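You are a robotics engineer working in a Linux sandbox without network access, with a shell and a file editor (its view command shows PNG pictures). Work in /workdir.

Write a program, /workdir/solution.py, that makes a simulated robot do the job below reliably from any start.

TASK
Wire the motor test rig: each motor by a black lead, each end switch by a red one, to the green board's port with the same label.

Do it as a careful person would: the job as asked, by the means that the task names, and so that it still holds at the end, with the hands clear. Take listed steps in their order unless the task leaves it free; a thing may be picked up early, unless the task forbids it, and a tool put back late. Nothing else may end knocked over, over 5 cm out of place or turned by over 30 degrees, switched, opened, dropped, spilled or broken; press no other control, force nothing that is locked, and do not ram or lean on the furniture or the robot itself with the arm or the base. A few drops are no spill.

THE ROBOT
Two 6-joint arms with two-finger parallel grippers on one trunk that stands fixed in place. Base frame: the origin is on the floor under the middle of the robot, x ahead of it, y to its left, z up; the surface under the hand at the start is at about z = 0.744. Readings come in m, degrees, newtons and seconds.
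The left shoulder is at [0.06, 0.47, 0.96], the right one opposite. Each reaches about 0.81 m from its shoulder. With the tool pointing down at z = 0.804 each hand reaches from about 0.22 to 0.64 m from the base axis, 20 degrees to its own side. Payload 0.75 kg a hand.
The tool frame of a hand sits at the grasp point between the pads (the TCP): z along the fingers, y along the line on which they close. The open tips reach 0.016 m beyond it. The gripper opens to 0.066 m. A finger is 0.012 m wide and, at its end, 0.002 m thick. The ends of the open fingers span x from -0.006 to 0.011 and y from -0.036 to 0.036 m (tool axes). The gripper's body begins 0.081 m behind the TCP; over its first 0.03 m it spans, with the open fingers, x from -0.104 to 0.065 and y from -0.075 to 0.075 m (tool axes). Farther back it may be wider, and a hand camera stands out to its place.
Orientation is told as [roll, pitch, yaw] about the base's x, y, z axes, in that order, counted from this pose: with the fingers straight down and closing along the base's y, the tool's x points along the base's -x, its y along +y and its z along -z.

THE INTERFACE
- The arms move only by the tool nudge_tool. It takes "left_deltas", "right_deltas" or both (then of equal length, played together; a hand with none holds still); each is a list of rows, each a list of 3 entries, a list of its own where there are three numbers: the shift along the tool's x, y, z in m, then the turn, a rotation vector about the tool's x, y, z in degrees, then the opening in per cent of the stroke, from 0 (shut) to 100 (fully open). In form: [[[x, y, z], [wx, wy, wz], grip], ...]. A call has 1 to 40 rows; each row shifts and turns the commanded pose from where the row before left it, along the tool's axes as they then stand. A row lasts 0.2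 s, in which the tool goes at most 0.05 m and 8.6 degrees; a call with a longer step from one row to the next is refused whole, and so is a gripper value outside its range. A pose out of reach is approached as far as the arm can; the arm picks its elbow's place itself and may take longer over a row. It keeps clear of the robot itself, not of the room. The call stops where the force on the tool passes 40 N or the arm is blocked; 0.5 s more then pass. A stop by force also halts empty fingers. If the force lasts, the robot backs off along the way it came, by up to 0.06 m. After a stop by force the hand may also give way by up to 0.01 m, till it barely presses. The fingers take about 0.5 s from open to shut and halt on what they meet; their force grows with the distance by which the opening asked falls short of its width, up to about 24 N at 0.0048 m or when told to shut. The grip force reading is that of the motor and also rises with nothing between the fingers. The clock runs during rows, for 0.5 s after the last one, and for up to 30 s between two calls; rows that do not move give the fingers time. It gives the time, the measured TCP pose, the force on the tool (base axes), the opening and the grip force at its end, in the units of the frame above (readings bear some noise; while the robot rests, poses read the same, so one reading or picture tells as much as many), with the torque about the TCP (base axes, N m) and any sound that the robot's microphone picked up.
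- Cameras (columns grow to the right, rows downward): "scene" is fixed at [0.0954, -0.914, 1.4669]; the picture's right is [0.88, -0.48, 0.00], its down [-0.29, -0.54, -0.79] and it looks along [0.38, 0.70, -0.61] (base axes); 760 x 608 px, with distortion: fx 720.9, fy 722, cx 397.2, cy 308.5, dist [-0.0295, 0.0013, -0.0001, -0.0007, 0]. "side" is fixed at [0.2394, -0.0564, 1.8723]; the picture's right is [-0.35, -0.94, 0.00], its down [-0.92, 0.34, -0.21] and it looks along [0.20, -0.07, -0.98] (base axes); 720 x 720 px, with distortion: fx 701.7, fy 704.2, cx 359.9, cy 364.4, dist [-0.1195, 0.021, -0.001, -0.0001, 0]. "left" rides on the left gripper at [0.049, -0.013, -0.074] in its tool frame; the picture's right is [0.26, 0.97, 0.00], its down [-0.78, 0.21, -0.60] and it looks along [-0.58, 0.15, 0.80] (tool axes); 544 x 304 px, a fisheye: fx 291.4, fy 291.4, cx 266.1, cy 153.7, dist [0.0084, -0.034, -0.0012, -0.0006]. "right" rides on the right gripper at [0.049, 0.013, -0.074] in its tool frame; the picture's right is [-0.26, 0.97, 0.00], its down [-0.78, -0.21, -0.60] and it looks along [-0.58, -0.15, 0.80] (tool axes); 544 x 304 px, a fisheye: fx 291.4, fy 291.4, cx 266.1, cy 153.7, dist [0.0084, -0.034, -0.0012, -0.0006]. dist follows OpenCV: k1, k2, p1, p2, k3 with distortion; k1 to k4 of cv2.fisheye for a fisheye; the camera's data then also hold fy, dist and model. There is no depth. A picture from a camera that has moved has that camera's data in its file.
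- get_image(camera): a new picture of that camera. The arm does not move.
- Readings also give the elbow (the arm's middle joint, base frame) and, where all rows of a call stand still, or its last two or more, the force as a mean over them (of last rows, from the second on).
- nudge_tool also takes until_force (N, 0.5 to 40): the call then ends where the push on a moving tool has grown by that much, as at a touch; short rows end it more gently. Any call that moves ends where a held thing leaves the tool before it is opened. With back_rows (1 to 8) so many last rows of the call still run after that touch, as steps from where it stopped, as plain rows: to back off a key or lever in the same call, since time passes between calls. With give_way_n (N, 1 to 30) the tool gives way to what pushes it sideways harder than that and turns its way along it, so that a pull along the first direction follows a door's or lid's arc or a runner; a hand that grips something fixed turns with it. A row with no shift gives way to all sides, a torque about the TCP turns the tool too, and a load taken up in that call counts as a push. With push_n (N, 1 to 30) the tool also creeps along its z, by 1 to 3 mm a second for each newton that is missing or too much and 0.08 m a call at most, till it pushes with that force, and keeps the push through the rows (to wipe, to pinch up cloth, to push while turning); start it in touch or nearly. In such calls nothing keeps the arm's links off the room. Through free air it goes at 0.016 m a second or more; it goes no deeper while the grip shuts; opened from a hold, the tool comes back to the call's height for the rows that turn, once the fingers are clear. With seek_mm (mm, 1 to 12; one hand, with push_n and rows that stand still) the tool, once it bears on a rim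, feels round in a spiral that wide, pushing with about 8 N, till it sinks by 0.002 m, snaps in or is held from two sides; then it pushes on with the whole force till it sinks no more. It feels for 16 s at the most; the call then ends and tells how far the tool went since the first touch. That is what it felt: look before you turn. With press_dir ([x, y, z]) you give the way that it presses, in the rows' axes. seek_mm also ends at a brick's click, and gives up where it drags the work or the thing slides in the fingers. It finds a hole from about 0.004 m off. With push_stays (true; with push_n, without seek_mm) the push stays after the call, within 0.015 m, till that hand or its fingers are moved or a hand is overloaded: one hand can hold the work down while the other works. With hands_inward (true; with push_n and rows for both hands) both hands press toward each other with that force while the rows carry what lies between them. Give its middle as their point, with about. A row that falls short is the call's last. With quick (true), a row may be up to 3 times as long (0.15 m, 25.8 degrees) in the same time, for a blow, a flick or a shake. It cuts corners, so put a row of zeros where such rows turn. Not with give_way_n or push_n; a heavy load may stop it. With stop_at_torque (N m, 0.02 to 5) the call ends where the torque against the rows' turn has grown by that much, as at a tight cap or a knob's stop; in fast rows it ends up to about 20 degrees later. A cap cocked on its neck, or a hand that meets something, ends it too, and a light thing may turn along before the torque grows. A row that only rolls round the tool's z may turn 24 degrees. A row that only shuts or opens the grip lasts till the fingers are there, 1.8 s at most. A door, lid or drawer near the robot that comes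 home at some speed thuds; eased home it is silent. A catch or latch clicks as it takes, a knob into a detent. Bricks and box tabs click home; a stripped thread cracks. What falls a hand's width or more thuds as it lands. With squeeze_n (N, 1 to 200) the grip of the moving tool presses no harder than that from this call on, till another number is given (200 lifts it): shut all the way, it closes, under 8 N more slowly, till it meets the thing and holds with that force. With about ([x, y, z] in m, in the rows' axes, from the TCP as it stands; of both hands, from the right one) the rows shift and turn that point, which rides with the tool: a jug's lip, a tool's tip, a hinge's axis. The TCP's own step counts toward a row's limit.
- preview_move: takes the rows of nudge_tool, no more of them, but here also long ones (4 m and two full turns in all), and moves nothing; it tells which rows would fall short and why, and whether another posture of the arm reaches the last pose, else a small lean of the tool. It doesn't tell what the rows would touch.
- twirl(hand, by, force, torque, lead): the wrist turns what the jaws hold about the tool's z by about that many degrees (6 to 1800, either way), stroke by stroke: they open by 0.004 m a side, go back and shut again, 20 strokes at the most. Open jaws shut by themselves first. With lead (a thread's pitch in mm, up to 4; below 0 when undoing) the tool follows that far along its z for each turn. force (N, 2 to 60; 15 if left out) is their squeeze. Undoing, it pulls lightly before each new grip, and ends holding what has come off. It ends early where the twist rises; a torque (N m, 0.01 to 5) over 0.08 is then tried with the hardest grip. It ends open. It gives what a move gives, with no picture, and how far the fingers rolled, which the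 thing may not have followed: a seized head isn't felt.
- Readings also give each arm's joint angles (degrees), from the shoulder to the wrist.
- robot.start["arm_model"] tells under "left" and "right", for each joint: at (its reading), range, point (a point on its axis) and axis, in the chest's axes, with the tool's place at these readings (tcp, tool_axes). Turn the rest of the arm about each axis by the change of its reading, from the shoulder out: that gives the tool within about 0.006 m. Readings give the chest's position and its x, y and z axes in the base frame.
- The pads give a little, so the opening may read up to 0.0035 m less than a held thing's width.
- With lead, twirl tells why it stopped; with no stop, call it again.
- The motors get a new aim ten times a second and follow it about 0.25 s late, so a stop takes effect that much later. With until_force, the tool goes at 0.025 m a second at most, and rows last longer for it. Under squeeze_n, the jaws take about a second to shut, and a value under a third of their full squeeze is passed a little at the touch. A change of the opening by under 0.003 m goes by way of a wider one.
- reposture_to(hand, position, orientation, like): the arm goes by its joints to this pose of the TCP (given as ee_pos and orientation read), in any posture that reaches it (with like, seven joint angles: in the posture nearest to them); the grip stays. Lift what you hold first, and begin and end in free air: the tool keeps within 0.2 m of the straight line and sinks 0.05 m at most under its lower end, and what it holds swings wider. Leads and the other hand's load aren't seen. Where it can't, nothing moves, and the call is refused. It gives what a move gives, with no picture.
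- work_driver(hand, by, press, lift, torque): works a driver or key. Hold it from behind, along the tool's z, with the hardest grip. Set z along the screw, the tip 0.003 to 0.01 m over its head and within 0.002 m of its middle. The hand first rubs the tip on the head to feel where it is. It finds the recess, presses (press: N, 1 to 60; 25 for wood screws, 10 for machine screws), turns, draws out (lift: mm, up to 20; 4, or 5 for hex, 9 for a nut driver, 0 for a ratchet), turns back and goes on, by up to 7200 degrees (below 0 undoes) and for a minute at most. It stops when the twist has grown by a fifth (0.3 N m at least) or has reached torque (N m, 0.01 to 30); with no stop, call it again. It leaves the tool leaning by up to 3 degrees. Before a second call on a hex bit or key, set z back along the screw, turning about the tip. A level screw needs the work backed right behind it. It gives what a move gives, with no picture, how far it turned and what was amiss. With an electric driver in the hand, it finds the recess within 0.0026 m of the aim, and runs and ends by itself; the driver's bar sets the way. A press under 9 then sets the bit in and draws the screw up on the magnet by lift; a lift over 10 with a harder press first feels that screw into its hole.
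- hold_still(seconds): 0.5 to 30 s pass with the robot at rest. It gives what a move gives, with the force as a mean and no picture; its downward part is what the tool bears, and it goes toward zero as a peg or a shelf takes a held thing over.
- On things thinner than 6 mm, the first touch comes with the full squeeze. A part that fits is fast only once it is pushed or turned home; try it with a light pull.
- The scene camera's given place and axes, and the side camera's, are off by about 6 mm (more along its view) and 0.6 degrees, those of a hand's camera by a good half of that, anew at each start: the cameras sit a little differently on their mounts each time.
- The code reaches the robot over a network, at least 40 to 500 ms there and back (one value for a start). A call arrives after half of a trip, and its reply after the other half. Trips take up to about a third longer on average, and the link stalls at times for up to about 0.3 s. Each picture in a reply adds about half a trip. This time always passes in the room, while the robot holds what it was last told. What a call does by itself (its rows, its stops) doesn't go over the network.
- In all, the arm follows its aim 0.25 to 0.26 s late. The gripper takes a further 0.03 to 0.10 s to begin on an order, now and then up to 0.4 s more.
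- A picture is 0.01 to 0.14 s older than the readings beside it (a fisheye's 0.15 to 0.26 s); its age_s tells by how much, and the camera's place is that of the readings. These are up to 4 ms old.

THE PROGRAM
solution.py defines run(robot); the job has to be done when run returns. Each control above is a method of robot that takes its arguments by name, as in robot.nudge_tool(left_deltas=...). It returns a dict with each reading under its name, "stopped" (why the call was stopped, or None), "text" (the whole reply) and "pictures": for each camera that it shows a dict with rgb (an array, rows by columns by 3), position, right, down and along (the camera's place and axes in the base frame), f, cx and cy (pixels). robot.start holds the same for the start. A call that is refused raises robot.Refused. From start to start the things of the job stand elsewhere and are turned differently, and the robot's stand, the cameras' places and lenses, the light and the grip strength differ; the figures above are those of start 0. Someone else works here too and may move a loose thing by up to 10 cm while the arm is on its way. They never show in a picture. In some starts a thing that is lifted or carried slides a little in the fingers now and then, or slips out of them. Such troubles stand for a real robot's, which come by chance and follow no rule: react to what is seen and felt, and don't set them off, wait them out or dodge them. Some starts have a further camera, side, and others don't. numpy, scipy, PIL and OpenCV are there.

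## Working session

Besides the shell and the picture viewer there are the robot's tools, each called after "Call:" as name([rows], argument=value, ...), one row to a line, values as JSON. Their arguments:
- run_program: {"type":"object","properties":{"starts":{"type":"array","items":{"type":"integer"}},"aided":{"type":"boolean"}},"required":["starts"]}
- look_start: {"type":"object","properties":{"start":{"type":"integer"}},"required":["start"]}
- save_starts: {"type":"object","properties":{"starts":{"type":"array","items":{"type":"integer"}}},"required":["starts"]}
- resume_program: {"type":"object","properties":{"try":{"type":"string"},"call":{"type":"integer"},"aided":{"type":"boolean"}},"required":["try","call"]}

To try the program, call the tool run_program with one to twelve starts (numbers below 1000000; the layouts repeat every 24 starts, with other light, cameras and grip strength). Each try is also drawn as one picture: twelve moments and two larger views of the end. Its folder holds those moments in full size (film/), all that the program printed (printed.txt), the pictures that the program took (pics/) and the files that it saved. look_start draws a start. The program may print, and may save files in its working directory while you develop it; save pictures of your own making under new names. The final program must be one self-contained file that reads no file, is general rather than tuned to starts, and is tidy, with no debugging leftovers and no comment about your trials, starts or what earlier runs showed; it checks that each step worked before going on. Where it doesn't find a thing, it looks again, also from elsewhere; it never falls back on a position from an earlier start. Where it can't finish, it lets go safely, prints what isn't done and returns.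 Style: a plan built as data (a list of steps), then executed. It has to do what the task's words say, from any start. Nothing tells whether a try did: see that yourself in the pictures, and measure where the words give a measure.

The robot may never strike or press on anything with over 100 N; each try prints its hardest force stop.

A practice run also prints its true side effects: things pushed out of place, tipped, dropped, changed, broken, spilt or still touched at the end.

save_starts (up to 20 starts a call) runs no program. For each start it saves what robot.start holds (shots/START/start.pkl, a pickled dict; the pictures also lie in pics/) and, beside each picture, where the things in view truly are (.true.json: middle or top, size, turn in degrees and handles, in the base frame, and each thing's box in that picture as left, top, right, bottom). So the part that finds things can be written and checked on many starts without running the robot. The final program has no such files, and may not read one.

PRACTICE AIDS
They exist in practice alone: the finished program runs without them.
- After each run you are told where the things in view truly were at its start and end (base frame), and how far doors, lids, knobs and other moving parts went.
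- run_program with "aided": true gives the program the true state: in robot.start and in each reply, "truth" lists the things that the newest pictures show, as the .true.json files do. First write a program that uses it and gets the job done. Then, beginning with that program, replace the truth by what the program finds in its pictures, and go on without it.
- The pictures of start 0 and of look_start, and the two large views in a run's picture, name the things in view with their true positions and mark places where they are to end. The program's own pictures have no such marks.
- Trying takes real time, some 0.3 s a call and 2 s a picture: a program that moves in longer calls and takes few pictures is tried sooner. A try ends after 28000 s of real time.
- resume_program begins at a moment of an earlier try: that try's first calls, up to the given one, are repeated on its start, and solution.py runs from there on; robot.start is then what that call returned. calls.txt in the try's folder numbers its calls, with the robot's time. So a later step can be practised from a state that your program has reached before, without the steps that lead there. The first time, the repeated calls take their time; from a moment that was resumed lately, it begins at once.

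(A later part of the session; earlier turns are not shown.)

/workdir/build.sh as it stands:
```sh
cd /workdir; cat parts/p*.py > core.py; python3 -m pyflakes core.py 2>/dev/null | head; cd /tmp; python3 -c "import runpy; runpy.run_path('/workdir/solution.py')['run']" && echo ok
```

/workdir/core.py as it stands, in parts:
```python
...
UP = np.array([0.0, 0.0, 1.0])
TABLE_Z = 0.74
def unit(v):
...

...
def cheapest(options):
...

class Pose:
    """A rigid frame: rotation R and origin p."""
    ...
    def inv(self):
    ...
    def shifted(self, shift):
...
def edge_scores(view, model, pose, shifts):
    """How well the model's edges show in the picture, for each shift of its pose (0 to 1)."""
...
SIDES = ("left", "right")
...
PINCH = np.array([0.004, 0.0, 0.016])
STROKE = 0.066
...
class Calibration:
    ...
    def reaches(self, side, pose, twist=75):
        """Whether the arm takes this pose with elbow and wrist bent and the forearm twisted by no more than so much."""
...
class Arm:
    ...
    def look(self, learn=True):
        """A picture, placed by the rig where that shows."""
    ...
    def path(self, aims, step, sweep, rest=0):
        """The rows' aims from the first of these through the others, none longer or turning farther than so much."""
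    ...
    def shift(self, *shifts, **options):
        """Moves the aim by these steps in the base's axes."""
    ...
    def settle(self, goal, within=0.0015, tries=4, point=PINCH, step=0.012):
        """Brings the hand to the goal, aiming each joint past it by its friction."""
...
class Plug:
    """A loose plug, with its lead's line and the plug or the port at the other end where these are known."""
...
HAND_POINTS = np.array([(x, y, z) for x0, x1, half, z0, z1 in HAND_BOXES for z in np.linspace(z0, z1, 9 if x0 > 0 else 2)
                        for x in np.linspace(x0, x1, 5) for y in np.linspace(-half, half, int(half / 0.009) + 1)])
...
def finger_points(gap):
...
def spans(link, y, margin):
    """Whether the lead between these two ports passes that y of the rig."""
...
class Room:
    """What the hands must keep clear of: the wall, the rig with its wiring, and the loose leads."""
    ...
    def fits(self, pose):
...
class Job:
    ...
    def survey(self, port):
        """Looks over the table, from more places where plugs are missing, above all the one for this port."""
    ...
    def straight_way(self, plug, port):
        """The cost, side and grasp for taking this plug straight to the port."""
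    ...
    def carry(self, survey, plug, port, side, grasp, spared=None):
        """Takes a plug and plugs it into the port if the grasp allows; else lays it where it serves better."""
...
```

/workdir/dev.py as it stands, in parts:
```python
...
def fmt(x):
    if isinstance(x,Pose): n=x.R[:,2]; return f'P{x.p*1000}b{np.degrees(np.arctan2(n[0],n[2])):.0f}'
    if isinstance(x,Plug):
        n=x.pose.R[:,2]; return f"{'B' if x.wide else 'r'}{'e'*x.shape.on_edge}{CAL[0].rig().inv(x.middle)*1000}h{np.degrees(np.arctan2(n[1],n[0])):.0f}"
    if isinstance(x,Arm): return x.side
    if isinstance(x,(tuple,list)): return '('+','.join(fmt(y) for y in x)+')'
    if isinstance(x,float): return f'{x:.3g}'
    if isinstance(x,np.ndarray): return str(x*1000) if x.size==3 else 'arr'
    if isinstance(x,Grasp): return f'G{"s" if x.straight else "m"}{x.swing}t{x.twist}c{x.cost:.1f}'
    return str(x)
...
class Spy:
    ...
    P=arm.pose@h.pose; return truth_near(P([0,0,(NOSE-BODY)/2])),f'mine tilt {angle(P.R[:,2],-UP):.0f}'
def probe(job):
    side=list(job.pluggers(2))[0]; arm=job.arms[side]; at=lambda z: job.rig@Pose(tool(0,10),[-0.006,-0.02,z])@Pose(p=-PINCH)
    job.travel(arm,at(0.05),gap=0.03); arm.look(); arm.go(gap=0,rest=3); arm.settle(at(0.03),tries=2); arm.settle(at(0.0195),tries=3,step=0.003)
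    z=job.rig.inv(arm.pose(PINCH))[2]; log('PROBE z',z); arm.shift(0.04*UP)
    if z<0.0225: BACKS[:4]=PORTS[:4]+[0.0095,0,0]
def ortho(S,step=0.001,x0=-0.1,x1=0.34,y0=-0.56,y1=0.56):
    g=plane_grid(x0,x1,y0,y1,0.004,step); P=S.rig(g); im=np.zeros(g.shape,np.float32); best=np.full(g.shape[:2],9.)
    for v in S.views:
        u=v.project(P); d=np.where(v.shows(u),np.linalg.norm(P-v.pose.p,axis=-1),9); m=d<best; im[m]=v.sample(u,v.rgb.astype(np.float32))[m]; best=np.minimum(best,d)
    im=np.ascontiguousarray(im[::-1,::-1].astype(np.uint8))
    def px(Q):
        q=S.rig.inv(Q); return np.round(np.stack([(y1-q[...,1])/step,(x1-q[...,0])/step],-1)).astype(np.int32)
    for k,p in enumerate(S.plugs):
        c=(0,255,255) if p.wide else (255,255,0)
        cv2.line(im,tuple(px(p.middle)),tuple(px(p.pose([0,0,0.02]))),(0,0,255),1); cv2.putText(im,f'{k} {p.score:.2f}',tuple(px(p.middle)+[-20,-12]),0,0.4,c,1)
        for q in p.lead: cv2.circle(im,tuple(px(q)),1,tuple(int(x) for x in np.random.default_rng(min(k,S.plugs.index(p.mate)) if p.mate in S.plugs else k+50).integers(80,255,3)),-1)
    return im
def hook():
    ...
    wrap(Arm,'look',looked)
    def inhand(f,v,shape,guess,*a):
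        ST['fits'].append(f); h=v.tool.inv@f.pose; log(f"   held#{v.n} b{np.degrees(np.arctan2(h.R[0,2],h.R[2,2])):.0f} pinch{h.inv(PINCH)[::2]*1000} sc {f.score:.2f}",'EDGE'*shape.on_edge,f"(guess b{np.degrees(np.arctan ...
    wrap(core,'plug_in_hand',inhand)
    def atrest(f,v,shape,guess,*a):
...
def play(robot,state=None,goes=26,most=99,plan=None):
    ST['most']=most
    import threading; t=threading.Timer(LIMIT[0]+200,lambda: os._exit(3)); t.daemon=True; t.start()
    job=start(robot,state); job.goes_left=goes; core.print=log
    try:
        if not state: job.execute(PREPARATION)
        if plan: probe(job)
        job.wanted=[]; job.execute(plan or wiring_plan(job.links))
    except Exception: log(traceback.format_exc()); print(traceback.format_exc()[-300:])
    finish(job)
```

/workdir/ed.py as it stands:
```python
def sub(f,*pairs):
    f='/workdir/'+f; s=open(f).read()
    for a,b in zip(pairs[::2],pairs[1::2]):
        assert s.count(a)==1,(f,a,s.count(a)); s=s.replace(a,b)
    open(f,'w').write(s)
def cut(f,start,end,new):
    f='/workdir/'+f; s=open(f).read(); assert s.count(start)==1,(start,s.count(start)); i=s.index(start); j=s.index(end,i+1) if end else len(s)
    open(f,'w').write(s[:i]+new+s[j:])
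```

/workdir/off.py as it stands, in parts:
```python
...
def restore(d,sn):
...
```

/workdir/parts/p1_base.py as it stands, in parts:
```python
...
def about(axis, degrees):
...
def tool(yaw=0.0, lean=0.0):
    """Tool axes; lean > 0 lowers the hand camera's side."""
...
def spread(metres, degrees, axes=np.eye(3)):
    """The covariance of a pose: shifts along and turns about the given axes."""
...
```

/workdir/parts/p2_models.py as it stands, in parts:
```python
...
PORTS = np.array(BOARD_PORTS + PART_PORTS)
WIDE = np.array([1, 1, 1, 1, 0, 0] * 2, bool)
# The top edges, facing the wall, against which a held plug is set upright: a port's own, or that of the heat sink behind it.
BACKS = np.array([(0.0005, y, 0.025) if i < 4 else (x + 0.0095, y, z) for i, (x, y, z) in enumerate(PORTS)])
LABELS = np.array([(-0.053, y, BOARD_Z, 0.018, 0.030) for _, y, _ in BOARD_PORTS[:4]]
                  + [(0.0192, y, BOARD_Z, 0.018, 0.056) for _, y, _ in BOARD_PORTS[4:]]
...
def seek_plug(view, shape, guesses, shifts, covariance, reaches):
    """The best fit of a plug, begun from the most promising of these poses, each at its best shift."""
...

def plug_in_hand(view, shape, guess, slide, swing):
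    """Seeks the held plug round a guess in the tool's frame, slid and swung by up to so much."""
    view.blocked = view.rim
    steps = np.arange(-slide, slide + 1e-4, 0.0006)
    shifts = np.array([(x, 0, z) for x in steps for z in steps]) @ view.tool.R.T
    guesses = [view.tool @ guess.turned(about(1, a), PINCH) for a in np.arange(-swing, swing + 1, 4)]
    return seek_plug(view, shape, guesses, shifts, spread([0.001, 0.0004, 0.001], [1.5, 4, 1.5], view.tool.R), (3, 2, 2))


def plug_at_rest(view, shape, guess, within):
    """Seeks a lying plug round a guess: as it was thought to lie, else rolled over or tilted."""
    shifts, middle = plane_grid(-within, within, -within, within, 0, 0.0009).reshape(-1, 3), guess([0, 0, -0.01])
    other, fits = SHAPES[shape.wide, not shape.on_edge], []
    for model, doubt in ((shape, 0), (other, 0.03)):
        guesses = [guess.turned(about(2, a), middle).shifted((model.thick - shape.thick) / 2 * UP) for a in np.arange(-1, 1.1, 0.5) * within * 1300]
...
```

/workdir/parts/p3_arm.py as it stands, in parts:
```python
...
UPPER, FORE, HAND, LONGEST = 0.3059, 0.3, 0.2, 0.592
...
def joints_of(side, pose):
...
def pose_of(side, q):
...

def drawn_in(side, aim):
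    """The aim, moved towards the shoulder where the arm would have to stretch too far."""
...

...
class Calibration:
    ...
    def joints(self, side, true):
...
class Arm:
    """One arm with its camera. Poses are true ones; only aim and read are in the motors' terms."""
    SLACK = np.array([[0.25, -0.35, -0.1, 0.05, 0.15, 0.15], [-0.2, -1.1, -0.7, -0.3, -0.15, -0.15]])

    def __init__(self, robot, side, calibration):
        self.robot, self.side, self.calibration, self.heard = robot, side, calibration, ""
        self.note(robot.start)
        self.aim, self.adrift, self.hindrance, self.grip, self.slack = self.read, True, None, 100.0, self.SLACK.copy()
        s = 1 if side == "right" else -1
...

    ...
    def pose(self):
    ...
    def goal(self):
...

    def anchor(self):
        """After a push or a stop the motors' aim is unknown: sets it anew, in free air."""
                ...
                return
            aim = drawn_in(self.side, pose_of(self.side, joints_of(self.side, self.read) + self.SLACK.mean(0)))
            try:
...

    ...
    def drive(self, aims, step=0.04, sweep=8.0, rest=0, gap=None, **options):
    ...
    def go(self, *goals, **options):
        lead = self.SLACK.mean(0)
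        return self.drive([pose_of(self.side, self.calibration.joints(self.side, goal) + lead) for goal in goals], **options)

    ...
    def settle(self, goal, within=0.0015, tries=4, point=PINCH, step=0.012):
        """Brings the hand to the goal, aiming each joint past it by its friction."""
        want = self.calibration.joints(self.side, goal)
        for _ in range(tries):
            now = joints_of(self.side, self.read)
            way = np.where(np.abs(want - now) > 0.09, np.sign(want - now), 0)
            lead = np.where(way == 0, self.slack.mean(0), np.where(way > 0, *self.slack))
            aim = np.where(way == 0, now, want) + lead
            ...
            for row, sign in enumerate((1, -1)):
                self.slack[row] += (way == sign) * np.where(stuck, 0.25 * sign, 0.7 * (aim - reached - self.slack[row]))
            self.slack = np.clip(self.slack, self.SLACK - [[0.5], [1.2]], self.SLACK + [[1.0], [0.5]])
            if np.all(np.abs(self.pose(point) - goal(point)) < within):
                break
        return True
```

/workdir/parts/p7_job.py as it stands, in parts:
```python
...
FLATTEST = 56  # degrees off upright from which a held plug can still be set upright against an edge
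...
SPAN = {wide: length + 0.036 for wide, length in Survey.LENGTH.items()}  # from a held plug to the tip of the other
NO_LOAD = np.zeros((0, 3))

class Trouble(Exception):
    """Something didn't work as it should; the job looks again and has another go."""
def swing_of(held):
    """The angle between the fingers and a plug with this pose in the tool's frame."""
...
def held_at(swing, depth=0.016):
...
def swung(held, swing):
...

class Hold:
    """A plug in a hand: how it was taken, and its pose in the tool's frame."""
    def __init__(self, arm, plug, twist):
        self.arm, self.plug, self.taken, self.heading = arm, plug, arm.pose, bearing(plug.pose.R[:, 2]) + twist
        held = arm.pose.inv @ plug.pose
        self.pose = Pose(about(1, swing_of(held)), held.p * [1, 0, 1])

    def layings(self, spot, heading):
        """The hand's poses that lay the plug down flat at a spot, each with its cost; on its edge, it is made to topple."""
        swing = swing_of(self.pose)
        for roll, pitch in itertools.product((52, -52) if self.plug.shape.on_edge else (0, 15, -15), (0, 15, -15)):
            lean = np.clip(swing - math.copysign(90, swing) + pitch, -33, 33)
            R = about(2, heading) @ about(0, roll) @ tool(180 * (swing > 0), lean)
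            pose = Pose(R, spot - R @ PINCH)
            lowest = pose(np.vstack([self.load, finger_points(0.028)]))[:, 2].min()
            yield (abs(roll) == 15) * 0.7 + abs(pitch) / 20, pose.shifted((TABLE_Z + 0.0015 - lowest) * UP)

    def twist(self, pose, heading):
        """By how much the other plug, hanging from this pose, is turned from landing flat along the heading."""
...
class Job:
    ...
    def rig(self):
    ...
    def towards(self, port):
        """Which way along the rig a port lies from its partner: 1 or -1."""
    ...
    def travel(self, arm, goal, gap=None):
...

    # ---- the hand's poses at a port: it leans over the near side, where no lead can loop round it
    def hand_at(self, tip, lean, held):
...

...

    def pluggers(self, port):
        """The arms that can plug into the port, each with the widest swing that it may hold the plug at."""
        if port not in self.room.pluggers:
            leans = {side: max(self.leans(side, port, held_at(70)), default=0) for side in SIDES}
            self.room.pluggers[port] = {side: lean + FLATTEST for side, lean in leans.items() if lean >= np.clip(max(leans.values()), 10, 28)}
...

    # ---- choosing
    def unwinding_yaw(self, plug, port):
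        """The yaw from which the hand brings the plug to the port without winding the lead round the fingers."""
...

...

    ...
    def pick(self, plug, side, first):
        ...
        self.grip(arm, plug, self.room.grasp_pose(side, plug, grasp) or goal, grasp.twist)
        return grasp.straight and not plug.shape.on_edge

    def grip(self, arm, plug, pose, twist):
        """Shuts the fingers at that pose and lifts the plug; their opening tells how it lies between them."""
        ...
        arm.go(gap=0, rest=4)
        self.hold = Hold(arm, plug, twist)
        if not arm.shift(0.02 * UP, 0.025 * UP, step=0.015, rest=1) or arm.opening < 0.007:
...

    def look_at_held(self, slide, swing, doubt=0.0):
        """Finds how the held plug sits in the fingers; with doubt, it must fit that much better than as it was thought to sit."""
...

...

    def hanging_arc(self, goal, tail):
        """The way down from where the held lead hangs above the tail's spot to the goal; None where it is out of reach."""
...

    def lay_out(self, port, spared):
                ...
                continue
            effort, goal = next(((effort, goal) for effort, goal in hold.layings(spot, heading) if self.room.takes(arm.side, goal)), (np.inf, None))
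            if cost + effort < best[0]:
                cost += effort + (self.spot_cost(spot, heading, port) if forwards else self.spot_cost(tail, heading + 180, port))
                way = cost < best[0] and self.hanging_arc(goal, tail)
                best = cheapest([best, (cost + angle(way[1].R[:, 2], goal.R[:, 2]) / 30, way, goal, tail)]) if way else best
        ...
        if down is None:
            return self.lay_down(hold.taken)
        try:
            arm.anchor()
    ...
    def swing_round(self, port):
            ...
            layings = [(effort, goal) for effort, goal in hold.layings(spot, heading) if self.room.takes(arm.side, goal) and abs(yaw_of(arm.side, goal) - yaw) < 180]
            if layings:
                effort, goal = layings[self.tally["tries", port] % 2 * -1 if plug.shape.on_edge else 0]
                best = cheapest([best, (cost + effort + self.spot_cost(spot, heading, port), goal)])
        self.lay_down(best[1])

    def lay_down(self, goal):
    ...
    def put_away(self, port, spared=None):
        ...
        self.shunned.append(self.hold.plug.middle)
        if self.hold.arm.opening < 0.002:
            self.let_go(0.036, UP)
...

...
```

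```bash
cd /workdir
python3 - <<'E'
from ed import *
f='parts/p3_arm.py'
sub(f,'''def drawn_in(side, aim):''','''def lags(q):
    """By how much the joints trail their aims after turning forwards and backwards; it grows with the weight they bear."""
    upper, fore = UPPER * math.cos(math.radians(q[1])), FORE * math.cos(math.radians(q[1] + q[2]))
    hand = (about(1, q[1] + q[2]) @ about(0, q[3]) @ about(1, q[4]))[0, 0]
    levers = np.array([0, upper + 0.7 * fore + 0.05 * hand, fore + 0.08 * hand, 0, 0, 0])
    sag, friction = levers * [0, -2.9, -1.9, 0, 0, 0], levers * [0, 1.48, 1.15, 0, 0, 0] + [0.27, 0.14, 0.14, 0.15, 0.12, 0.2]
    return np.array([sag + friction, sag - friction])

def drawn_in(side, aim):''',
'''    SLACK = np.array([[0.25, -0.35, -0.1, 0.05, 0.15, 0.15], [-0.2, -1.1, -0.7, -0.3, -0.15, -0.15]])

''','',
'self.read, True, None, 100.0, self.SLACK.copy()','self.read, True, None, 100.0, np.zeros((2, 6))',
'''            aim = drawn_in(self.side, pose_of(self.side, joints_of(self.side, self.read) + self.SLACK.mean(0)))''',
'''            aim = drawn_in(self.side, self.aim_for(joints_of(self.side, self.read)))''',
'''    def anchor(self):''','''    def aim_for(self, q):
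        return pose_of(self.side, q + lags(q).mean(0))

    def anchor(self):''',
'''        lead = self.SLACK.mean(0)
        return self.drive([pose_of(self.side, self.calibration.joints(self.side, goal) + lead) for goal in goals], **options)''',
'''        return self.drive([self.aim_for(self.calibration.joints(self.side, goal)) for goal in goals], **options)''',
'''        want = self.calibration.joints(self.side, goal)
        for _ in range(tries):
            now = joints_of(self.side, self.read)
''','''        want = self.calibration.joints(self.side, goal)
        for _ in range(tries):
            now, slack = joints_of(self.side, self.read), lags(want) + self.slack
''',
'''            lead = np.where(way == 0, self.slack.mean(0), np.where(way > 0, *self.slack))''',
'''            lead = np.where(way == 0, slack.mean(0), np.where(way > 0, *slack))''',
'''np.where(stuck, 0.25 * sign, 0.7 * (aim - reached - self.slack[row]))
            self.slack = np.clip(self.slack, self.SLACK - [[0.5], [1.2]], self.SLACK + [[1.0], [0.5]])''',
'''np.where(stuck, 0.15 * sign, 0.4 * (aim - reached - slack[row]))
            self.slack = np.clip(self.slack, -0.45, 0.45)''',
'''            if np.all(np.abs(self.pose(point) - goal(point)) < within):
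                break
        return True''','''            if np.all(np.abs(self.pose(point) - goal(point)) < within):
                break
        self.slack *= 0.7
        return True''')

f='parts/p2_models.py'
sub(f,'''# The top edges, facing the wall, against which a held plug is set upright: a port's own, or that of the heat sink behind it.
BACKS = np.array([(0.0005, y, 0.025) if i < 4 else (x + 0.0095, y, z) for i, (x, y, z) in enumerate(PORTS)])
''','''# From a port's mouth to the top edge against which a held plug is set upright: the port's own, or the heat sink's behind it.
BACKS = np.array([(0.0305, 0, -0.0022)] * 4 + [(0.0095, 0, 0)] * 8)
''')
cut(f,'def plug_in_hand(','def plug_at_rest','''def plug_in_hand(view, shape, guesses, slide):
    """Seeks the held plug round some guesses in the tool's frame, slid by up to so much."""
    view.blocked = view.rim
    steps = np.arange(-slide, slide + 1e-4, 0.0006)
    shifts = np.array([(x, 0, z) for x in steps for z in steps]) @ view.tool.R.T
    return seek_plug(view, shape, [view.tool @ guess for guess in guesses], shifts, spread([0.001, 0.0004, 0.001], [1.5, 4, 1.5], view.tool.R), (3, 2, 2))


''')
E
grep -n "SLACK\|BACKS" parts/*.py dev.py t11.py off.py; sed -n 75,203p parts/p1_base.py
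```

```text
parts/p2_models.py:10:BACKS = np.array([(0.0305, 0, -0.0022)] * 4 + [(0.0095, 0, 0)] * 8)
parts/p7_job.py:225:            stops = [(BACKS[port] + (0.008, 0, -0.005), held), (PORTS[port] - NOSE * UP, swung(held, lean))]
parts/p7_job.py:424:        hold, arm, back = self.hold, self.hold.arm, BACKS[port]
dev.py:63:    if z<0.0225: BACKS[:4]=PORTS[:4]+[0.0095,0,0]
        self.f = np.array([picture["f"], picture.get("fy", picture["f"])])
        self.c = np.array([picture["cx"], picture["cy"]])
        self.k = np.r_[picture.get("dist", []), np.zeros(5)]
        self.fisheye = picture.get("model") == "fisheye"
        self.size = np.array(self.rgb.shape[1::-1])
        self.rim = np.pad(np.zeros(self.size[::-1] - 6, np.float32), 3, constant_values=1)
        if self.fisheye:
            rows, columns = np.indices(self.rim.shape)
            self.rim[np.hypot(columns - self.c[0], rows - self.c[1]) > 1.02 * self.f[0]] = 1
        self.blocked = self.rim

    def project(self, points):
        q, k = (np.asarray(points) - self.pose.p) @ self.pose.R, self.k
        r = np.hypot(q[..., 0], q[..., 1]) + 1e-12
        t = np.arctan2(r, q[..., 2])
        if self.fisheye:
            s = np.minimum(t, 1.15) ** 2
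            xy = q[..., :2] * (t * (1 + s * (k[0] + s * (k[1] + s * (k[2] + s * k[3])))) / r)[..., None]
        else:
            xy = q[..., :2] * (np.tan(np.minimum(t, 1.0)) / r)[..., None]
            a, b = xy[..., 0], xy[..., 1]
            s = a * a + b * b
            xy = xy * (1 + s * (k[0] + s * (k[1] + s * k[4])))[..., None] + np.stack(
                [2 * k[2] * a * b + k[3] * (s + 2 * a * a), k[2] * (s + 2 * b * b) + 2 * k[3] * a * b], -1)
        return xy * self.f + self.c

    def rays(self, uv):
        xy, k = (np.asarray(uv, float) - self.c) / self.f, self.k
        seen = np.linalg.norm(xy, axis=-1) + 1e-12
        t = seen
        for _ in range(10):
            s = t * t
            t = seen / (1 + s * (k[0] + s * (k[1] + (s * (k[2] + s * k[3]) if self.fisheye else 0))))
        t = t if self.fisheye else np.arctan(t)
        return np.concatenate([xy * (np.sin(t) / seen)[..., None], np.cos(t)[..., None]], -1) @ self.pose.R.T

    def on_plane(self, uv, z):
        d = self.rays(uv)
        return self.pose.p + d * ((z - self.pose.p[2]) / np.minimum(d[..., 2], -1e-3))[..., None]

    def sample(self, uv, image=None):
        image = self.img if image is None else image
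        m = np.asarray(uv, np.float32)
        out = cv2.remap(image, m.reshape(m.shape[0], -1, 2), None, cv2.INTER_LINEAR, borderMode=cv2.BORDER_REPLICATE)
        return out.reshape(m.shape[:-1] + image.shape[2:])

    def shows(self, uv):
        return self.sample(uv, self.blocked) < 0.01


def across(view, points, tangents, outward):
    """The pixels of edge points and their outward normals in the picture."""
    u = view.project(points)
    t = view.project(points + 1e-4 * tangents) - u
    n = unit(np.stack([-t[:, 1], t[:, 0]], 1))
    return u, n * np.where(np.sum(n * (view.project(points + 1e-4 * outward) - u), 1) < 0, -1, 1)[:, None]


def find_edges(view, points, tangents, outward, colours, reach):
    """Seeks each model edge across its direction; gives pixel, normal, offset, shown and found."""
    u, n = across(view, points, tangents, outward)
    s = np.arange(-reach - 1.5, reach + 1.51, 0.5)
    profile = view.sample(u[:, None] + s[None, :, None] * n[:, None])
    step, s = profile[:, :-2] - profile[:, 2:], s[1:-1]
    g = np.where(colours.any(1)[:, None], np.einsum("nsc,nc->ns", step, colours), np.linalg.norm(step, axis=2))
    peak = (g[:, 1:-1] >= g[:, :-2]) & (g[:, 1:-1] > g[:, 2:]) & (g[:, 1:-1] > 4)
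    score = np.where(peak, np.maximum(g[:, 1:-1], 0) ** 0.4 * np.exp(-0.5 * (s[1:-1] / reach) ** 2), 0)
    i, j = np.arange(len(u)), score.argmax(1) + 1
    a, b, c = g[i, j - 1], g[i, j], g[i, j + 1]
    offset = s[j] + 0.25 * (a - c) / np.minimum(a - 2 * b + c, -1e-6)
    shown = view.shows(u)
    found = shown & peak.any(1)
    return u, n, np.where(found, offset, 0), shown, found


def spread(metres, degrees, axes=np.eye(3)):
    """The covariance of a pose: shifts along and turns about the given axes."""
    both = np.kron(np.eye(2), axes)
    return both @ np.diag(np.r_[np.ones(3) * metres, np.ones(3) * np.radians(degrees)] ** 2) @ both.T


class Fit:
    """A model's pose fitted to the edges in some pictures, with a prior about the first guess."""
    def __init__(self, views, model, pose, covariance, reaches, centre=None, moved=np.zeros(6)):
        centre, prior = pose.p if centre is None else centre, np.linalg.inv(covariance)
        pose, centre = pose.turned(turn(moved[3:]), centre).shifted(moved[:3]), centre + moved[:3]
        for reach in reaches:
            u, J, offset, shown, found = map(np.concatenate, zip(*[self.measure(view, model, pose, centre, reach) for view in views]))
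            step = np.zeros(6)
            for scale in reach * np.array([1, 0.7, 0.5, 0.4, 0.4]):
                w = found / (1 + ((offset - J @ step) / scale) ** 2) ** 2 / max(reach / 2, 1) ** 2
                H = J.T @ (J * w[:, None]) + prior
                step = np.linalg.solve(H, J.T @ (w * offset) - prior @ moved)
            pose = pose.turned(turn(step[3:]), centre).shifted(step[:3])
            centre, moved = centre + step[:3], moved + step
        self.model, self.pose, self.moved, self.u, self.shown = model, pose, moved, u, shown
        self.good = found & (np.abs(offset - J @ step) < 0.8)
        self.count = int(self.good.sum())
        self.share = self.count / max(shown.sum(), 1)
        self.covariance = np.linalg.inv(H)
        self.strain = float(moved @ prior @ moved)
        self.score = float(np.mean([edge_scores(view, model, pose, np.zeros((1, 3))) for view in views]))

    @staticmethod
    def measure(view, model, pose, centre, reach):
        E = model(pose.inv(view.pose.p))
        P = pose(E[:, :3])
        u, n, offset, shown, found = find_edges(view, P, E[:, 3:6] @ pose.R.T, E[:, 6:9] @ pose.R.T, E[:, 9:12], reach)
        G = np.stack([np.sum((view.project(P + 1e-5 * e) - u) * n, 1) / 1e-5 for e in np.eye(3)], 1)
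        return u, np.hstack([G, cross(P - centre, G)]), offset, shown, found


def edge_scores(view, model, pose, shifts):
    """How well the model's edges show in the picture, for each shift of its pose (0 to 1)."""
    E = model(pose.inv(view.pose.p))
    P = pose(E[:, :3])
    _, n = across(view, P, E[:, 3:6] @ pose.R.T, E[:, 6:9] @ pose.R.T)
    u = view.project(P + shifts[:, None])
    step = view.sample(u - 1.2 * n) - view.sample(u + 1.2 * n)
    g = np.where(E[:, 9:12].any(1), np.einsum("snc,nc->sn", step, E[:, 9:12]), np.linalg.norm(step, axis=2))
    return np.where(view.shows(u), np.maximum(g, 0) / (np.abs(g) + 18), 0.3).mean(1)


def edge(a, b, outward, colour, count, inset=0.05):
    a, b = np.asarray(a, float), np.asarray(b, float)
    E, s = np.empty((count, 12)), inset + (1 - 2 * inset) * (np.arange(count) + 0.5) / count
    E[:, :3], E[:, 3:6], E[:, 6:9], E[:, 9:] = a + s[:, None] * (b - a), unit(b - a), outward, colour
    return E
```

```bash
cd /workdir; python3 - <<'E'
from ed import *
f='parts/p7_job.py'
sub(f,'''class Hold:
''','''class Dock:
    """How a hand brings a plug to a port. Places are counted from the port's mouth, with x pointing away from the hand.

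    The hand leans away from the lead, so that this can't loop round it: over the near side, or along the rig
    for a plug that is held on its edge. It comes down through a high and a low point, on the near side of any wiring."""
    def __init__(self, calibration, room, port, yaw, roofed):
        self.calibration, self.room, self.back = calibration, room, BACKS[port]
        self.mouth = Pose(about(2, yaw), PORTS[port])
        self.high, self.low = np.array([(-0.04, 0, 0.1), (-0.04, 0, 0.035)] if roofed else [(-0.015, 0, 0.05), (-0.015, 0, 0.03)]) @ self.mouth.R

    @property
    def frame(self):
        return self.calibration.rig() @ self.mouth

    def hand_at(self, tip, lean, held):
        """The hand's pose that brings the tip of a plug which is held like this to a place."""
        return self.frame @ Pose(tool(0, lean - swing_of(held)), tip) @ Pose(p=[0, 0, -NOSE]) @ held.inv

    def leans(self, side, held):
        """The leans, rising, through which this arm can bring such a plug to the port; it is plugged in at the last."""
        def takes(tip, lean, held):
            pose = self.hand_at(tip, lean, held)
            return self.room.reaches(side, pose, 125) and self.room.fits(pose)

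        def serves(lean):
            stops = [(self.back + (0.008, 0, -0.006), held), (-NOSE * UP, swung(held, lean))]
            return lean < max(swing_of(held) + 1, 11) and all(takes(tip, lean, how) for tip, how in stops)

        leans = [lean for lean in range(10, 39, 2) if all(takes(tip, lean, held) for tip in (self.high, self.low))]
        leans = [lean for i, lean in enumerate(leans) if lean == leans[0] + 2 * i]
        last = next(filter(serves, leans[::-1]), 0)
        return [lean for lean in leans if lean <= last]


class Hold:
''',
'''            lowest = pose(np.vstack([self.load, finger_points(0.028)]))[:, 2].min()
            yield (abs(roll) == 15) * 0.7 + abs(pitch) / 20, pose.shifted((TABLE_Z + 0.0015 - lowest) * UP)
''','''            lowest = pose(np.vstack([self.load, finger_points(0.028)]))[:, 2].min()
            drop = max(lowest + 0.015 - pose(HAND_POINTS)[:, 2].min(), 0)
            yield (abs(roll) == 15) * 0.7 + abs(pitch) / 20 + drop / 0.004, pose.shifted((TABLE_Z + 0.0015 + drop - lowest) * UP)
''',
'''(0, 15, -15), (0, 15, -15)):''','''(0, 15, -15), (0, 15, -15)):''',
'''        for roll, pitch in itertools.product((52, -52) if self.plug.shape.on_edge else (0, 15, -15), (0, 15, -15)):
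            lean = np.clip(swing - math.copysign(90, swing) + pitch, -33, 33)
''','''        for roll, pitch in itertools.product((52, -52) if self.plug.shape.on_edge else (0, 15, -15), (0, 15, -15)):
            lean = np.clip(swing - math.copysign(90, swing), -33, 33) + pitch
''')
cut(f,"    # ---- the hand's poses at a port","    def pluggers(",'''    def dock(self, port, on_edge=False):
        roofed = any(port not in link and self.filled.intersection(link) and spans(link, PORTS[port, 1], 0.03) for link in self.links)
        return Dock(self.calibration, self.room, port, -90 * self.towards(port) * on_edge, roofed)

''')
sub(f,"max(self.leans(side, port, held_at(70)), default=0)","max(self.dock(port).leans(side, held_at(70)), default=0)",
"    def dock(self, port, on_edge=False):","    # ---- choosing\n    def dock(self, port, on_edge=False):",
"    # ---- choosing\n    def unwinding_yaw","    def unwinding_yaw",
"        return grasp.straight and not plug.shape.on_edge","        return grasp.straight and not (plug.shape.on_edge and plug.wide)")
cut(f,"    def look_at_held(","    def hanging_arc(",'''    def look_at_held(self, slide, swings, doubt=0.0):
        """Finds how the held plug sits in the fingers, slid by up to so much and swung by about one of these angles.

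        With doubt, it must fit that much better than as it was thought to sit."""
        hold, arm, plug = self.hold, self.hold.arm, self.hold.plug
        if abs(arm.opening + 0.001 - plug.shape.width) > 0.0014:
            raise Trouble("the fingers don't hold the plug by its sides")
        view, guess = arm.look(), Pose(about(1, swing_of(hold.pose)), hold.pose.p * [1, 0, 1])
        around = lambda swings: [swung(guess, swing_of(guess) + swing) for swing in swings]
        fit = plug_in_hand(view, plug.shape, around(swings), slide)
        if fit.score < 0.6:
            wider = plug_in_hand(view, plug.shape, around(range(min(swings) - 12, max(swings) + 25, 4)), 0.0072)
            fit = wider if wider.score > fit.score + 0.06 else fit
        if fit.score < 0.35 and not doubt:
            raise Trouble("the held plug isn't made out")
        if not doubt or fit.score > doubt + edge_scores(view, plug.shape, view.tool @ hold.pose, np.zeros((1, 3)))[0]:
            hold.pose = view.tool.inv @ fit.pose
        x, _, z = hold.pose.inv(PINCH)
        if not (-0.023 < z < -0.007 and abs(x) < plug.shape.thick / 2 + 0.002):
            raise Trouble("the plug sits badly in the fingers")

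    def let_go(self, gap, away):
        arm, self.hold = self.hold.arm, None
        arm.go(gap=gap, rest=3, squeeze_n=200)
        arm.shift(0.02 * away, 0.03 * away, step=0.015, rest=1)

    @contextlib.contextmanager
    def before_port(self, arm, dock, held, gap=None):
        """Brings the hand down before a port, leaning it on the way, and afterwards out again; gives the leans."""
        leans = dock.leans(arm.side, held)
        if not leans or swing_of(held) - leans[-1] > FLATTEST + 8:
            raise Trouble("the port is out of the arm's reach")
        way = [dock.hand_at(dock.high, lean, held) for lean in leans] + [dock.hand_at(dock.low, leans[-1], held)]
        self.travel(arm, way[0], gap)
        if self.hold:
            self.look_at_held(0.0018, (-4, 0, 4), doubt=0.1)
        try:
            if not arm.go(*way[1:], step=0.025, rest=1):
                raise Trouble(arm.hindrance)
            yield leans
        finally:
            arm.anchor()
            arm.go(*way[::-1], step=0.025)

    def set_upright(self, dock, lean):
        """Hooks the plug's tip behind an edge and draws the eased fingers over that, so that the plug swings between them."""
        hold, arm = self.hold, self.hold.arm
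        edge = dock.back + (hold.plug.shape.nose_size[0] / 2, 0, 0)
        behind = lambda x, z, held: dock.hand_at(edge + (x, 0, z), lean, held)
        arm.settle(behind(-0.01, 0.011, hold.pose), tries=1)
        arm.settle(behind(0.005, 0.009, hold.pose), tries=1)
        arm.look()
        arm.settle(behind(0.0045, 0.005, hold.pose), within=0.002, tries=2, point=hold.tip)
        arm.settle(behind(0.004, -0.0068, hold.pose), within=0.0013, tries=3, point=hold.tip, step=0.004)
        arm.go(squeeze_n=5, rest=2)
        swing, upright = swing_of(hold.pose), swung(hold.pose, lean)
        if swing - lean > 32:
            arm.settle(behind(0, -0.007, swung(hold.pose, (swing + lean) / 2)), tries=1, step=0.002)
        for _ in range(3):
            arm.settle(behind(-0.001, -0.007, upright), tries=1, step=0.002)
            if dock.frame.inv((arm.pose @ upright)([0, 0, NOSE]))[0] < edge[0] + 0.0005:
                break
        arm.go(squeeze_n=200, rest=3)
        arm.settle(behind(0.001, 0.008, upright), tries=1, step=0.005)
        hold.pose = upright
        return range(-12, int(swing - lean) + 5, 4)

    def press_home(self, dock, lean):
        """Brings the upright plug over the port's slot and pushes it in; tells whether it has snapped."""
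        hold, arm, snaps = self.hold, self.hold.arm, self.hold.arm.heard.count("snap")
        arm.settle(dock.hand_at(0.008 * UP, lean, hold.pose), tries=1)
        arm.look()
        arm.settle(dock.hand_at(0.003 * UP, lean, hold.pose), within=0.001, tries=3, point=hold.tip)
        arm.go(rest=5, push_n=14, seek_mm=4, press_dir=(-UP @ arm.aim.R).tolist())
        return arm.heard.count("snap") > snaps

    def plug_in(self, port):
        """Sets the held plug upright and pushes it into the port, looking at it after each step that may have moved it."""
        hold, arm, dock = self.hold, self.hold.arm, self.dock(port, self.hold.plug.shape.on_edge)
        self.look_at_held(0.0036, range(-8, 9, 4))
        with self.before_port(arm, dock, hold.pose) as leans:
            for _ in range(6):
                swing, lean = swing_of(hold.pose), leans[-1]
                if swing > lean + FLATTEST + 8:
                    break
                if swing > lean + 7:
                    swings = self.set_upright(dock, lean)
                elif self.press_home(dock, np.clip(swing, leans[0], lean + 2)):
                    self.filled.add(port)
                    self.room = Room(self.calibration, self.wall, self.filled, self.arches)
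                    return self.let_go(hold.plug.shape.width + 0.01, -arm.pose.R[:, 2])
                else:
                    swings = range(-16, 61, 4)
                    arm.shift(0.015 * UP, 0.015 * UP, step=0.01, rest=1)
                    arm.anchor()
                arm.go(dock.hand_at(dock.low, lean, hold.pose), dock.hand_at(dock.high, lean, hold.pose), step=0.025, rest=1)
                self.look_at_held(0.003, swings)
                arm.go(dock.hand_at(dock.low, lean, hold.pose), step=0.025)
        raise Trouble("the plug doesn't snap into the port")

    def draw_out(self, port, tail):
        """Takes a plug out of its port again, to lay its lead out afresh; tail is the plug at the other end, if known."""
        side, swing = next(iter(self.pluggers(port).items()), (None, None))
        if side is None:
            raise Trouble("the port is out of reach")
        arm, dock, shape = self.arms[side], self.dock(port), SHAPES[WIDE[port], False]
        with self.before_port(arm, dock, held_at(swing - FLATTEST, 0.011), gap=shape.width + 0.012) as leans:
            held = held_at(leans[-1], 0.011)
            seated = dock.hand_at(-NOSE * UP, leans[-1], held)
            plug = Plug(seated @ held, shape)
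            plug.mate, plug.lead = tail, tail.lead[::-1] if tail else self.rig([(0.16, PORTS[port, 1], 0)])
            arm.settle(seated @ Pose(p=[0, 0, -0.025]), tries=2)
            arm.look()
            self.grip(arm, plug, seated, 0)
            self.filled.discard(port)

''')
sub(f,'''                way = cost < best[0] and self.hanging_arc(goal, tail)''','''                way = cost < best[0] and self.hanging_arc(goal, tail + DRAG * unit(tail - spot))''',
'''            return self.lay_down(hold.taken)
        try:''','''            goals = (goal for _, goal in hold.layings(plug.middle, hold.heading) if self.room.takes(arm.side, goal))
            return self.lay_down(next(goals, hold.taken))
        try:''',
"NO_LOAD = ","DRAG = 0.03  # how far a lead is pulled along as it is laid, so that its last plug comes into line\nNO_LOAD = ",
"        if self.hold.arm.opening < 0.002:","        if self.hold.arm.opening < 0.007:",
'''            if layings:
                effort, goal = layings[self.tally["tries", port] % 2 * -1 if plug.shape.on_edge else 0]
''','''            if layings:
                effort, goal = cheapest(layings)
''',
'''            effort, goal = next(((effort, goal) for effort, goal in hold.layings(spot, heading) if self.room.takes(arm.side, goal)), (np.inf, None))
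''','''            effort, goal = next(((effort, goal) for effort, goal in hold.layings(spot, heading) if self.room.takes(arm.side, goal)), (np.inf, None))
''')
E
grep -n "def layings" -A12 parts/p7_job.py
```

```text
67:    def layings(self, spot, heading):
68-        """The hand's poses that lay the plug down flat at a spot, each with its cost; on its edge, it is made to topple."""
69-        swing = swing_of(self.pose)
70-        for roll, pitch in itertools.product((52, -52) if self.plug.shape.on_edge else (0, 15, -15), (0, 15, -15)):
71-            lean = np.clip(swing - math.copysign(90, swing), -33, 33) + pitch
72-            R = about(2, heading) @ about(0, roll) @ tool(180 * (swing > 0), lean)
73-            pose = Pose(R, spot - R @ PINCH)
74-            lowest = pose(np.vstack([self.load, finger_points(0.028)]))[:, 2].min()
75-            drop = max(lowest + 0.015 - pose(HAND_POINTS)[:, 2].min(), 0)
76-            yield (abs(roll) == 15) * 0.7 + abs(pitch) / 20 + drop / 0.004, pose.shifted((TABLE_Z + 0.0015 + drop - lowest) * UP)
77-
78-    def twist(self, pose, heading):
79-        """By how much the other plug, hanging from this pose, is turned from landing flat along the heading."""
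```

```bash
cd /workdir; python3 - <<'E'
from ed import *
f='parts/p7_job.py'
cut(f,"    def layings(","    def twist(",'''    def layings(self, spot, heading):
        """The hand's poses that lay the plug down flat at a spot, cheapest first; on its edge, it is made to topple."""
        swing, options = swing_of(self.pose), []
        rolls = {52 * self.topple: 0, -52 * self.topple: 1.5} if self.plug.shape.on_edge else {0: 0, 15: 0.7, -15: 0.7}
        for roll, pitch in itertools.product(rolls, (0, 15, -15)):
            R = about(2, heading) @ about(0, roll) @ tool(180 * (swing > 0), swing - math.copysign(90, swing) + pitch)
            pose = Pose(R, spot - R @ PINCH)
            lowest = pose(np.vstack([self.load, finger_points(0.028)]))[:, 2].min()
            drop = max(lowest + 0.015 - pose(HAND_POINTS)[:, 2].min(), 0)
            if drop < 0.012:
                options.append((rolls[roll] + abs(pitch) / 20 + drop / 0.004, pose.shifted((TABLE_Z + 0.0015 + drop - lowest) * UP)))
        return sorted(options, key=lambda option: option[0])

''')
sub(f,"    def __init__(self, arm, plug, twist):\n","    def __init__(self, arm, plug, twist, topple):\n",
"        held = arm.pose.inv @ plug.pose\n","        held, self.topple = arm.pose.inv @ plug.pose, topple\n",
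"Hold(arm, plug, twist)","Hold(arm, plug, twist, (-1) ** len(self.shunned))",
'''"""A plug in a hand: how it was taken, and its pose in the tool's frame."""''','''"""A plug in a hand: how it was taken, its pose in the tool's frame, and which way to topple it off its edge."""''',
"                effort, goal = cheapest(layings)\n","                effort, goal = layings[0]\n")
f='dev.py'
cut(f,"def probe(","def ortho(","")
sub(f,"        if plan: probe(job)\n","",
"    def inhand(f,v,shape,guess,*a):\n","    def inhand(f,v,shape,guess,*a):\n        guess=ST['job'].hold.pose\n",
"    if isinstance(x,Arm): return x.side\n","    if isinstance(x,Arm): return x.side\n    if isinstance(x,Dock): return 'edge' if abs(x.mouth.R[0,0])<0.5 else 'flat'\n")
E
sh build.sh; cat off.py t11.py
```

```text
ok
"""offline restore of a job + survey from a run dir"""
import sys,pickle,glob,numpy as np
sys.path.insert(0,'/workdir')
import dev,core
from core import *
class Dummy: pass
def restore(d,sn):
    st=max(f for f in glob.glob(d+'/st[0-9]*.pkl') if int(f.split('/st')[-1][:-4])<=sn) if True else None
    st=sorted((int(f.split('/st')[-1][:-4]),f) for f in glob.glob(d+'/st[0-9]*.pkl') if int(f.split('/st')[-1][:-4])<=sn)[-1][1]
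    D=pickle.load(open(st,'rb')); job=Job.__new__(Job); job.arms={}
    for s,x in D.pop('arms').items():
        a=Arm.__new__(Arm); a.__dict__.update(x); job.arms[s]=a
    job.__dict__.update(D); dev.CAL[0]=job.calibration
    views=[dev.loadview(d,n) for n in pickle.load(open(f'{d}/s{sn:03d}.pkl','rb'))['views']]
    return job,views
def survey(job,views):
    tethers={o:-job.towards(o) for o in job.filled if job.partner[o] not in job.filled}
    S=Survey(views,job.rig,job.wall,job.filled)
    for w in (False,True): S.pair(w,{o:v for o,v in tethers.items() if WIDE[o]==w},job.bystanders)
    job.room=Room(job.calibration,job.wall,job.filled,job.arches,S.plugs)
    return S
import sys,glob,time,copy,off,dev,core,cv2,lib,numpy as np
from core import *
from dev import fmt
ims=[]
for d in sys.argv[1:]:
    d='runs/'+d; sn=int(sorted(glob.glob(d+'/s[0-9]*.jpg'))[0][-7:-4])
    job,views=off.restore(d,sn); job.laid=[]; job.shunned=[]; job.tally=collections.Counter(); job.filled=set(); job.hold=None; job.bystanders=[]
    job.partner={a:b for l in job.links for a,b in (l,l[::-1])}
    job.look_closely=lambda p:None
    S=off.survey(job,views); im=dev.ortho(S,y0=-0.62,y1=0.62); print('==',d,job.rig.p[:2].round(3),{p:job.pluggers(p) for p in range(12)} if len(sys.argv)<4 else '')
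    px=lambda Q:tuple(np.round([(0.62-job.rig.inv(Q)[1])/0.001,(0.34-job.rig.inv(Q)[0])/0.001]).astype(int))
    for port in (5,4,7,8):
        t=time.time()
        try: plug,goal,side,grasp,spared=job.choose(S,port)
        except Trouble as e: print(port,e); continue
        print(port,fmt((plug,goal,side,grasp,spared)),f'{time.time()-t:.1f}s',end=' ')
        if not grasp.straight:
            arm=job.arms[side]; pose=job.room.grasp_pose(side,plug,grasp)
            arm.aim=arm.read=pose_of(side,job.calibration.joints(side,pose)); arm.adrift=False
            job.hold=Hold(arm,plug,grasp.twist); job.hold.plug=plug; rec=[]
            def send(aims,**k): rec.extend(aims); arm.aim=arm.read=aims[-1]; return True
            arm.send=send; arm.opening=0.015; t=time.time(); job.laid=[]
            job.lay_out(goal,spared)
            q=np.array([joints_of(side,a) for a in rec]); 
            print('lane',job.laid and job.rig.inv(job.laid[-1][[0,-1]])[:,:2].ravel()*1000,'rows',len(rec),'q',q[:,2:].min(0).round(),q[:,2:].max(0).round(),'tilt',round(max(angle(a.R[:,2],-UP) for a in rec)),f'{time.time()-t:.1f}s',end='')
            if job.laid: cv2.arrowedLine(im,px(job.laid[-1][0]),px(job.laid[-1][-1]),(255,0,255),2,tipLength=0.03); cv2.line(im,px(plug.middle),px(job.laid[-1][-1]),(255,255,255),1)
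            job.laid=[]
        print()
    ims.append(im)
lib.mosaic(ims,'m',cols=2,scale=0.7)
```

```bash
cd /workdir; sed -i 's/Hold(arm,plug,grasp.twist)/Hold(arm,plug,grasp.twist,1)/' t11.py; cat > t13.py <<'E'
import sys,glob,time,copy,off,dev,core,numpy as np
from core import *
from dev import fmt
def fake(job):
    rec=[]
    for arm in job.arms.values():
        def send(aims,arm=arm,**k):
            rec.extend((arm.side,a) for a in aims); arm.aim=aims[-1]; q=joints_of(arm.side,arm.aim); arm.read=pose_of(arm.side,q-lags(q).mean(0))
            if 'seek_mm' in k: arm.heard+='snap'
            arm.opening=max(arm.grip/100*STROKE,W[0]); return True
        arm.send=send; arm.look=lambda:None; arm.adrift=False; arm.slack=np.zeros((2,6)); arm.anchor=lambda:None
    job.look_at_held=lambda *a,**k:None; job.look_at_lying=lambda *a:True; job.look_closely=lambda p:None
    return rec
W=[0.012]
def rng(rec):
    q=np.array([joints_of(s,a) for s,a in rec]); return f'rows {len(rec)} q {q[:,2:].min(0).round()} {q[:,2:].max(0).round()}'
if __name__=='__main__':
  for d in sys.argv[1:]:
    d='runs/'+d; sn=int(sorted(glob.glob(d+'/s[0-9]*.jpg'))[0][-7:-4])
    job,views=off.restore(d,sn); job.laid=[]; job.shunned=[]; job.filled=set(); job.hold=None
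    S=off.survey(job,views); rec=fake(job); print('==',d,job.rig.p[:2].round(3))
    for port in (5,4,11,10):
        print(port,job.pluggers(port),{s:(job.dock(port,True).leans(s,held_at(63)) or [0])[-1] for s in SIDES})
    for edge in (False,True):
      for port in (5,4):
        job.filled=set(); S=off.survey(job,views)
        c=[(job.straight_way(p,port),p) for p in S.plugs if not p.wide]; (cost,side,g),p=min(c,key=lambda x:x[0][0])
        if not g: continue
        W[0]=0.010 if edge else 0.012; rec.clear(); t=time.time()
        try: job.carry(S,p,port,side,g)
        except Trouble as e: print('  trouble',e)
        print('  ',port,edge,side,fmt(g),job.filled,rng(rec),job.laid and job.rig.inv(job.laid[-1][[0,-1]])[:,:2].ravel()*1000,f'{time.time()-t:.1f}s')
E
timeout 550 python3 t13.py 025_start22 025_start0 025_start7 025_start14
```

```text
== runs/025_start22 [ 0.4 -0.1]
5 {'right': 94} {'left': 0, 'right': 38}
4 {'right': 94} {'left': 38, 'right': 22}
11 {'right': 94} {'left': 0, 'right': 36}
10 {'left': 94, 'right': 94} {'left': 36, 'right': 0}
   5 False right Gs63t0c0.0 {5} rows 178 q [ 86. -73.  28. -54.] [109. -10.  50. 114.] [] 0.3s
   4 False right Gs68t0c0.4 {4} rows 200 q [ 64. -57.  19.  48.] [ 90.  16.  59. 144.] [] 0.4s
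   5 True right Gs63t0c0.0 {5} rows 181 q [  63.  -43.   36. -115.] [103.  62.  59.  55.] [] 0.5s
   4 True right Gs68t0c0.4 {4} rows 199 q [ 25. -15.  19. -56.] [ 90.  16. 101. 148.] [] 0.5s
== runs/025_start0 [ 0.3 -0.2]
5 {'right': 94} {'left': 0, 'right': 38}
4 {'right': 94} {'left': 38, 'right': 38}
11 {'right': 94} {'left': 0, 'right': 36}
10 {'left': 94, 'right': 94} {'left': 36, 'right': 30}
   5 False right Gs63t0c0.9 {5} rows 173 q [ 76. -84.  28. -45.] [124.  -7.  71. 130.] [] 0.3s
   5 True right Gs63t0c0.9 {5} rows 171 q [  76.  -24.   37. -130.] [118.  72.  71.  45.] [] 0.3s
== runs/025_start7 [ 0.3 -0.1]
5 {'right': 94} {'left': 0, 'right': 38}
4 {'left': 94, 'right': 94} {'left': 38, 'right': 16}
11 {'right': 94} {'left': 0, 'right': 36}
10 {'left': 94, 'right': 94} {'left': 36, 'right': 0}
   5 False right Gs68t0c3.0 {5} rows 182 q [ 78. -67.  37. -53.] [103. -10.  78. 117.] [] 0.5s
   4 False left Gs63t0c0.0 {4} rows 199 q [ 33. -12.  54. -92.] [110.  45.  91.  59.] [] 0.6s
   5 True right Gs68t0c3.0 {5} rows 199 q [  31.  -17.   31. -110.] [107.  67.  90.  14.] [] 0.6s
   4 True left Gs63t0c0.0 {4} rows 202 q [ 36. -49.  33. -44.] [110.  29.  91.  80.] [] 0.3s
== runs/025_start14 [ 0.3 -0.1]
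5 {'right': 94} {'left': 0, 'right': 38}
4 {'left': 94, 'right': 94} {'left': 38, 'right': 16}
11 {'right': 94} {'left': 0, 'right': 36}
10 {'left': 94, 'right': 94} {'left': 36, 'right': 0}
   5 False right Gs81t0c3.0 {5} rows 188 q [ 85. -64.  35. -66.] [104.  -2.  64. 117.] [] 0.6s
   4 False right Gs63t0c0.0 {4} rows 179 q [ 59. -51.  29.  58.] [ 84.  36.  64. 116.] [] 0.4s
   5 True right Gs81t0c3.0 {5} rows 187 q [  59.   -9.   30. -113.] [108.  71.  64.  64.] [] 0.6s
   4 True right Gs63t0c0.0 {4} rows 183 q [ 25.  -8.  29. -45.] [ 85.  36.  99. 152.] [] 0.3s
```

```bash
cd /workdir; cat > solution.py <<'E'
import sys; sys.path.insert(0,"/workdir")
import dev
dev.LIMIT[0]=2700
def run(robot): dev.play(robot,most=4,goes=24)
E
sh build.sh
```

```text
ok
```

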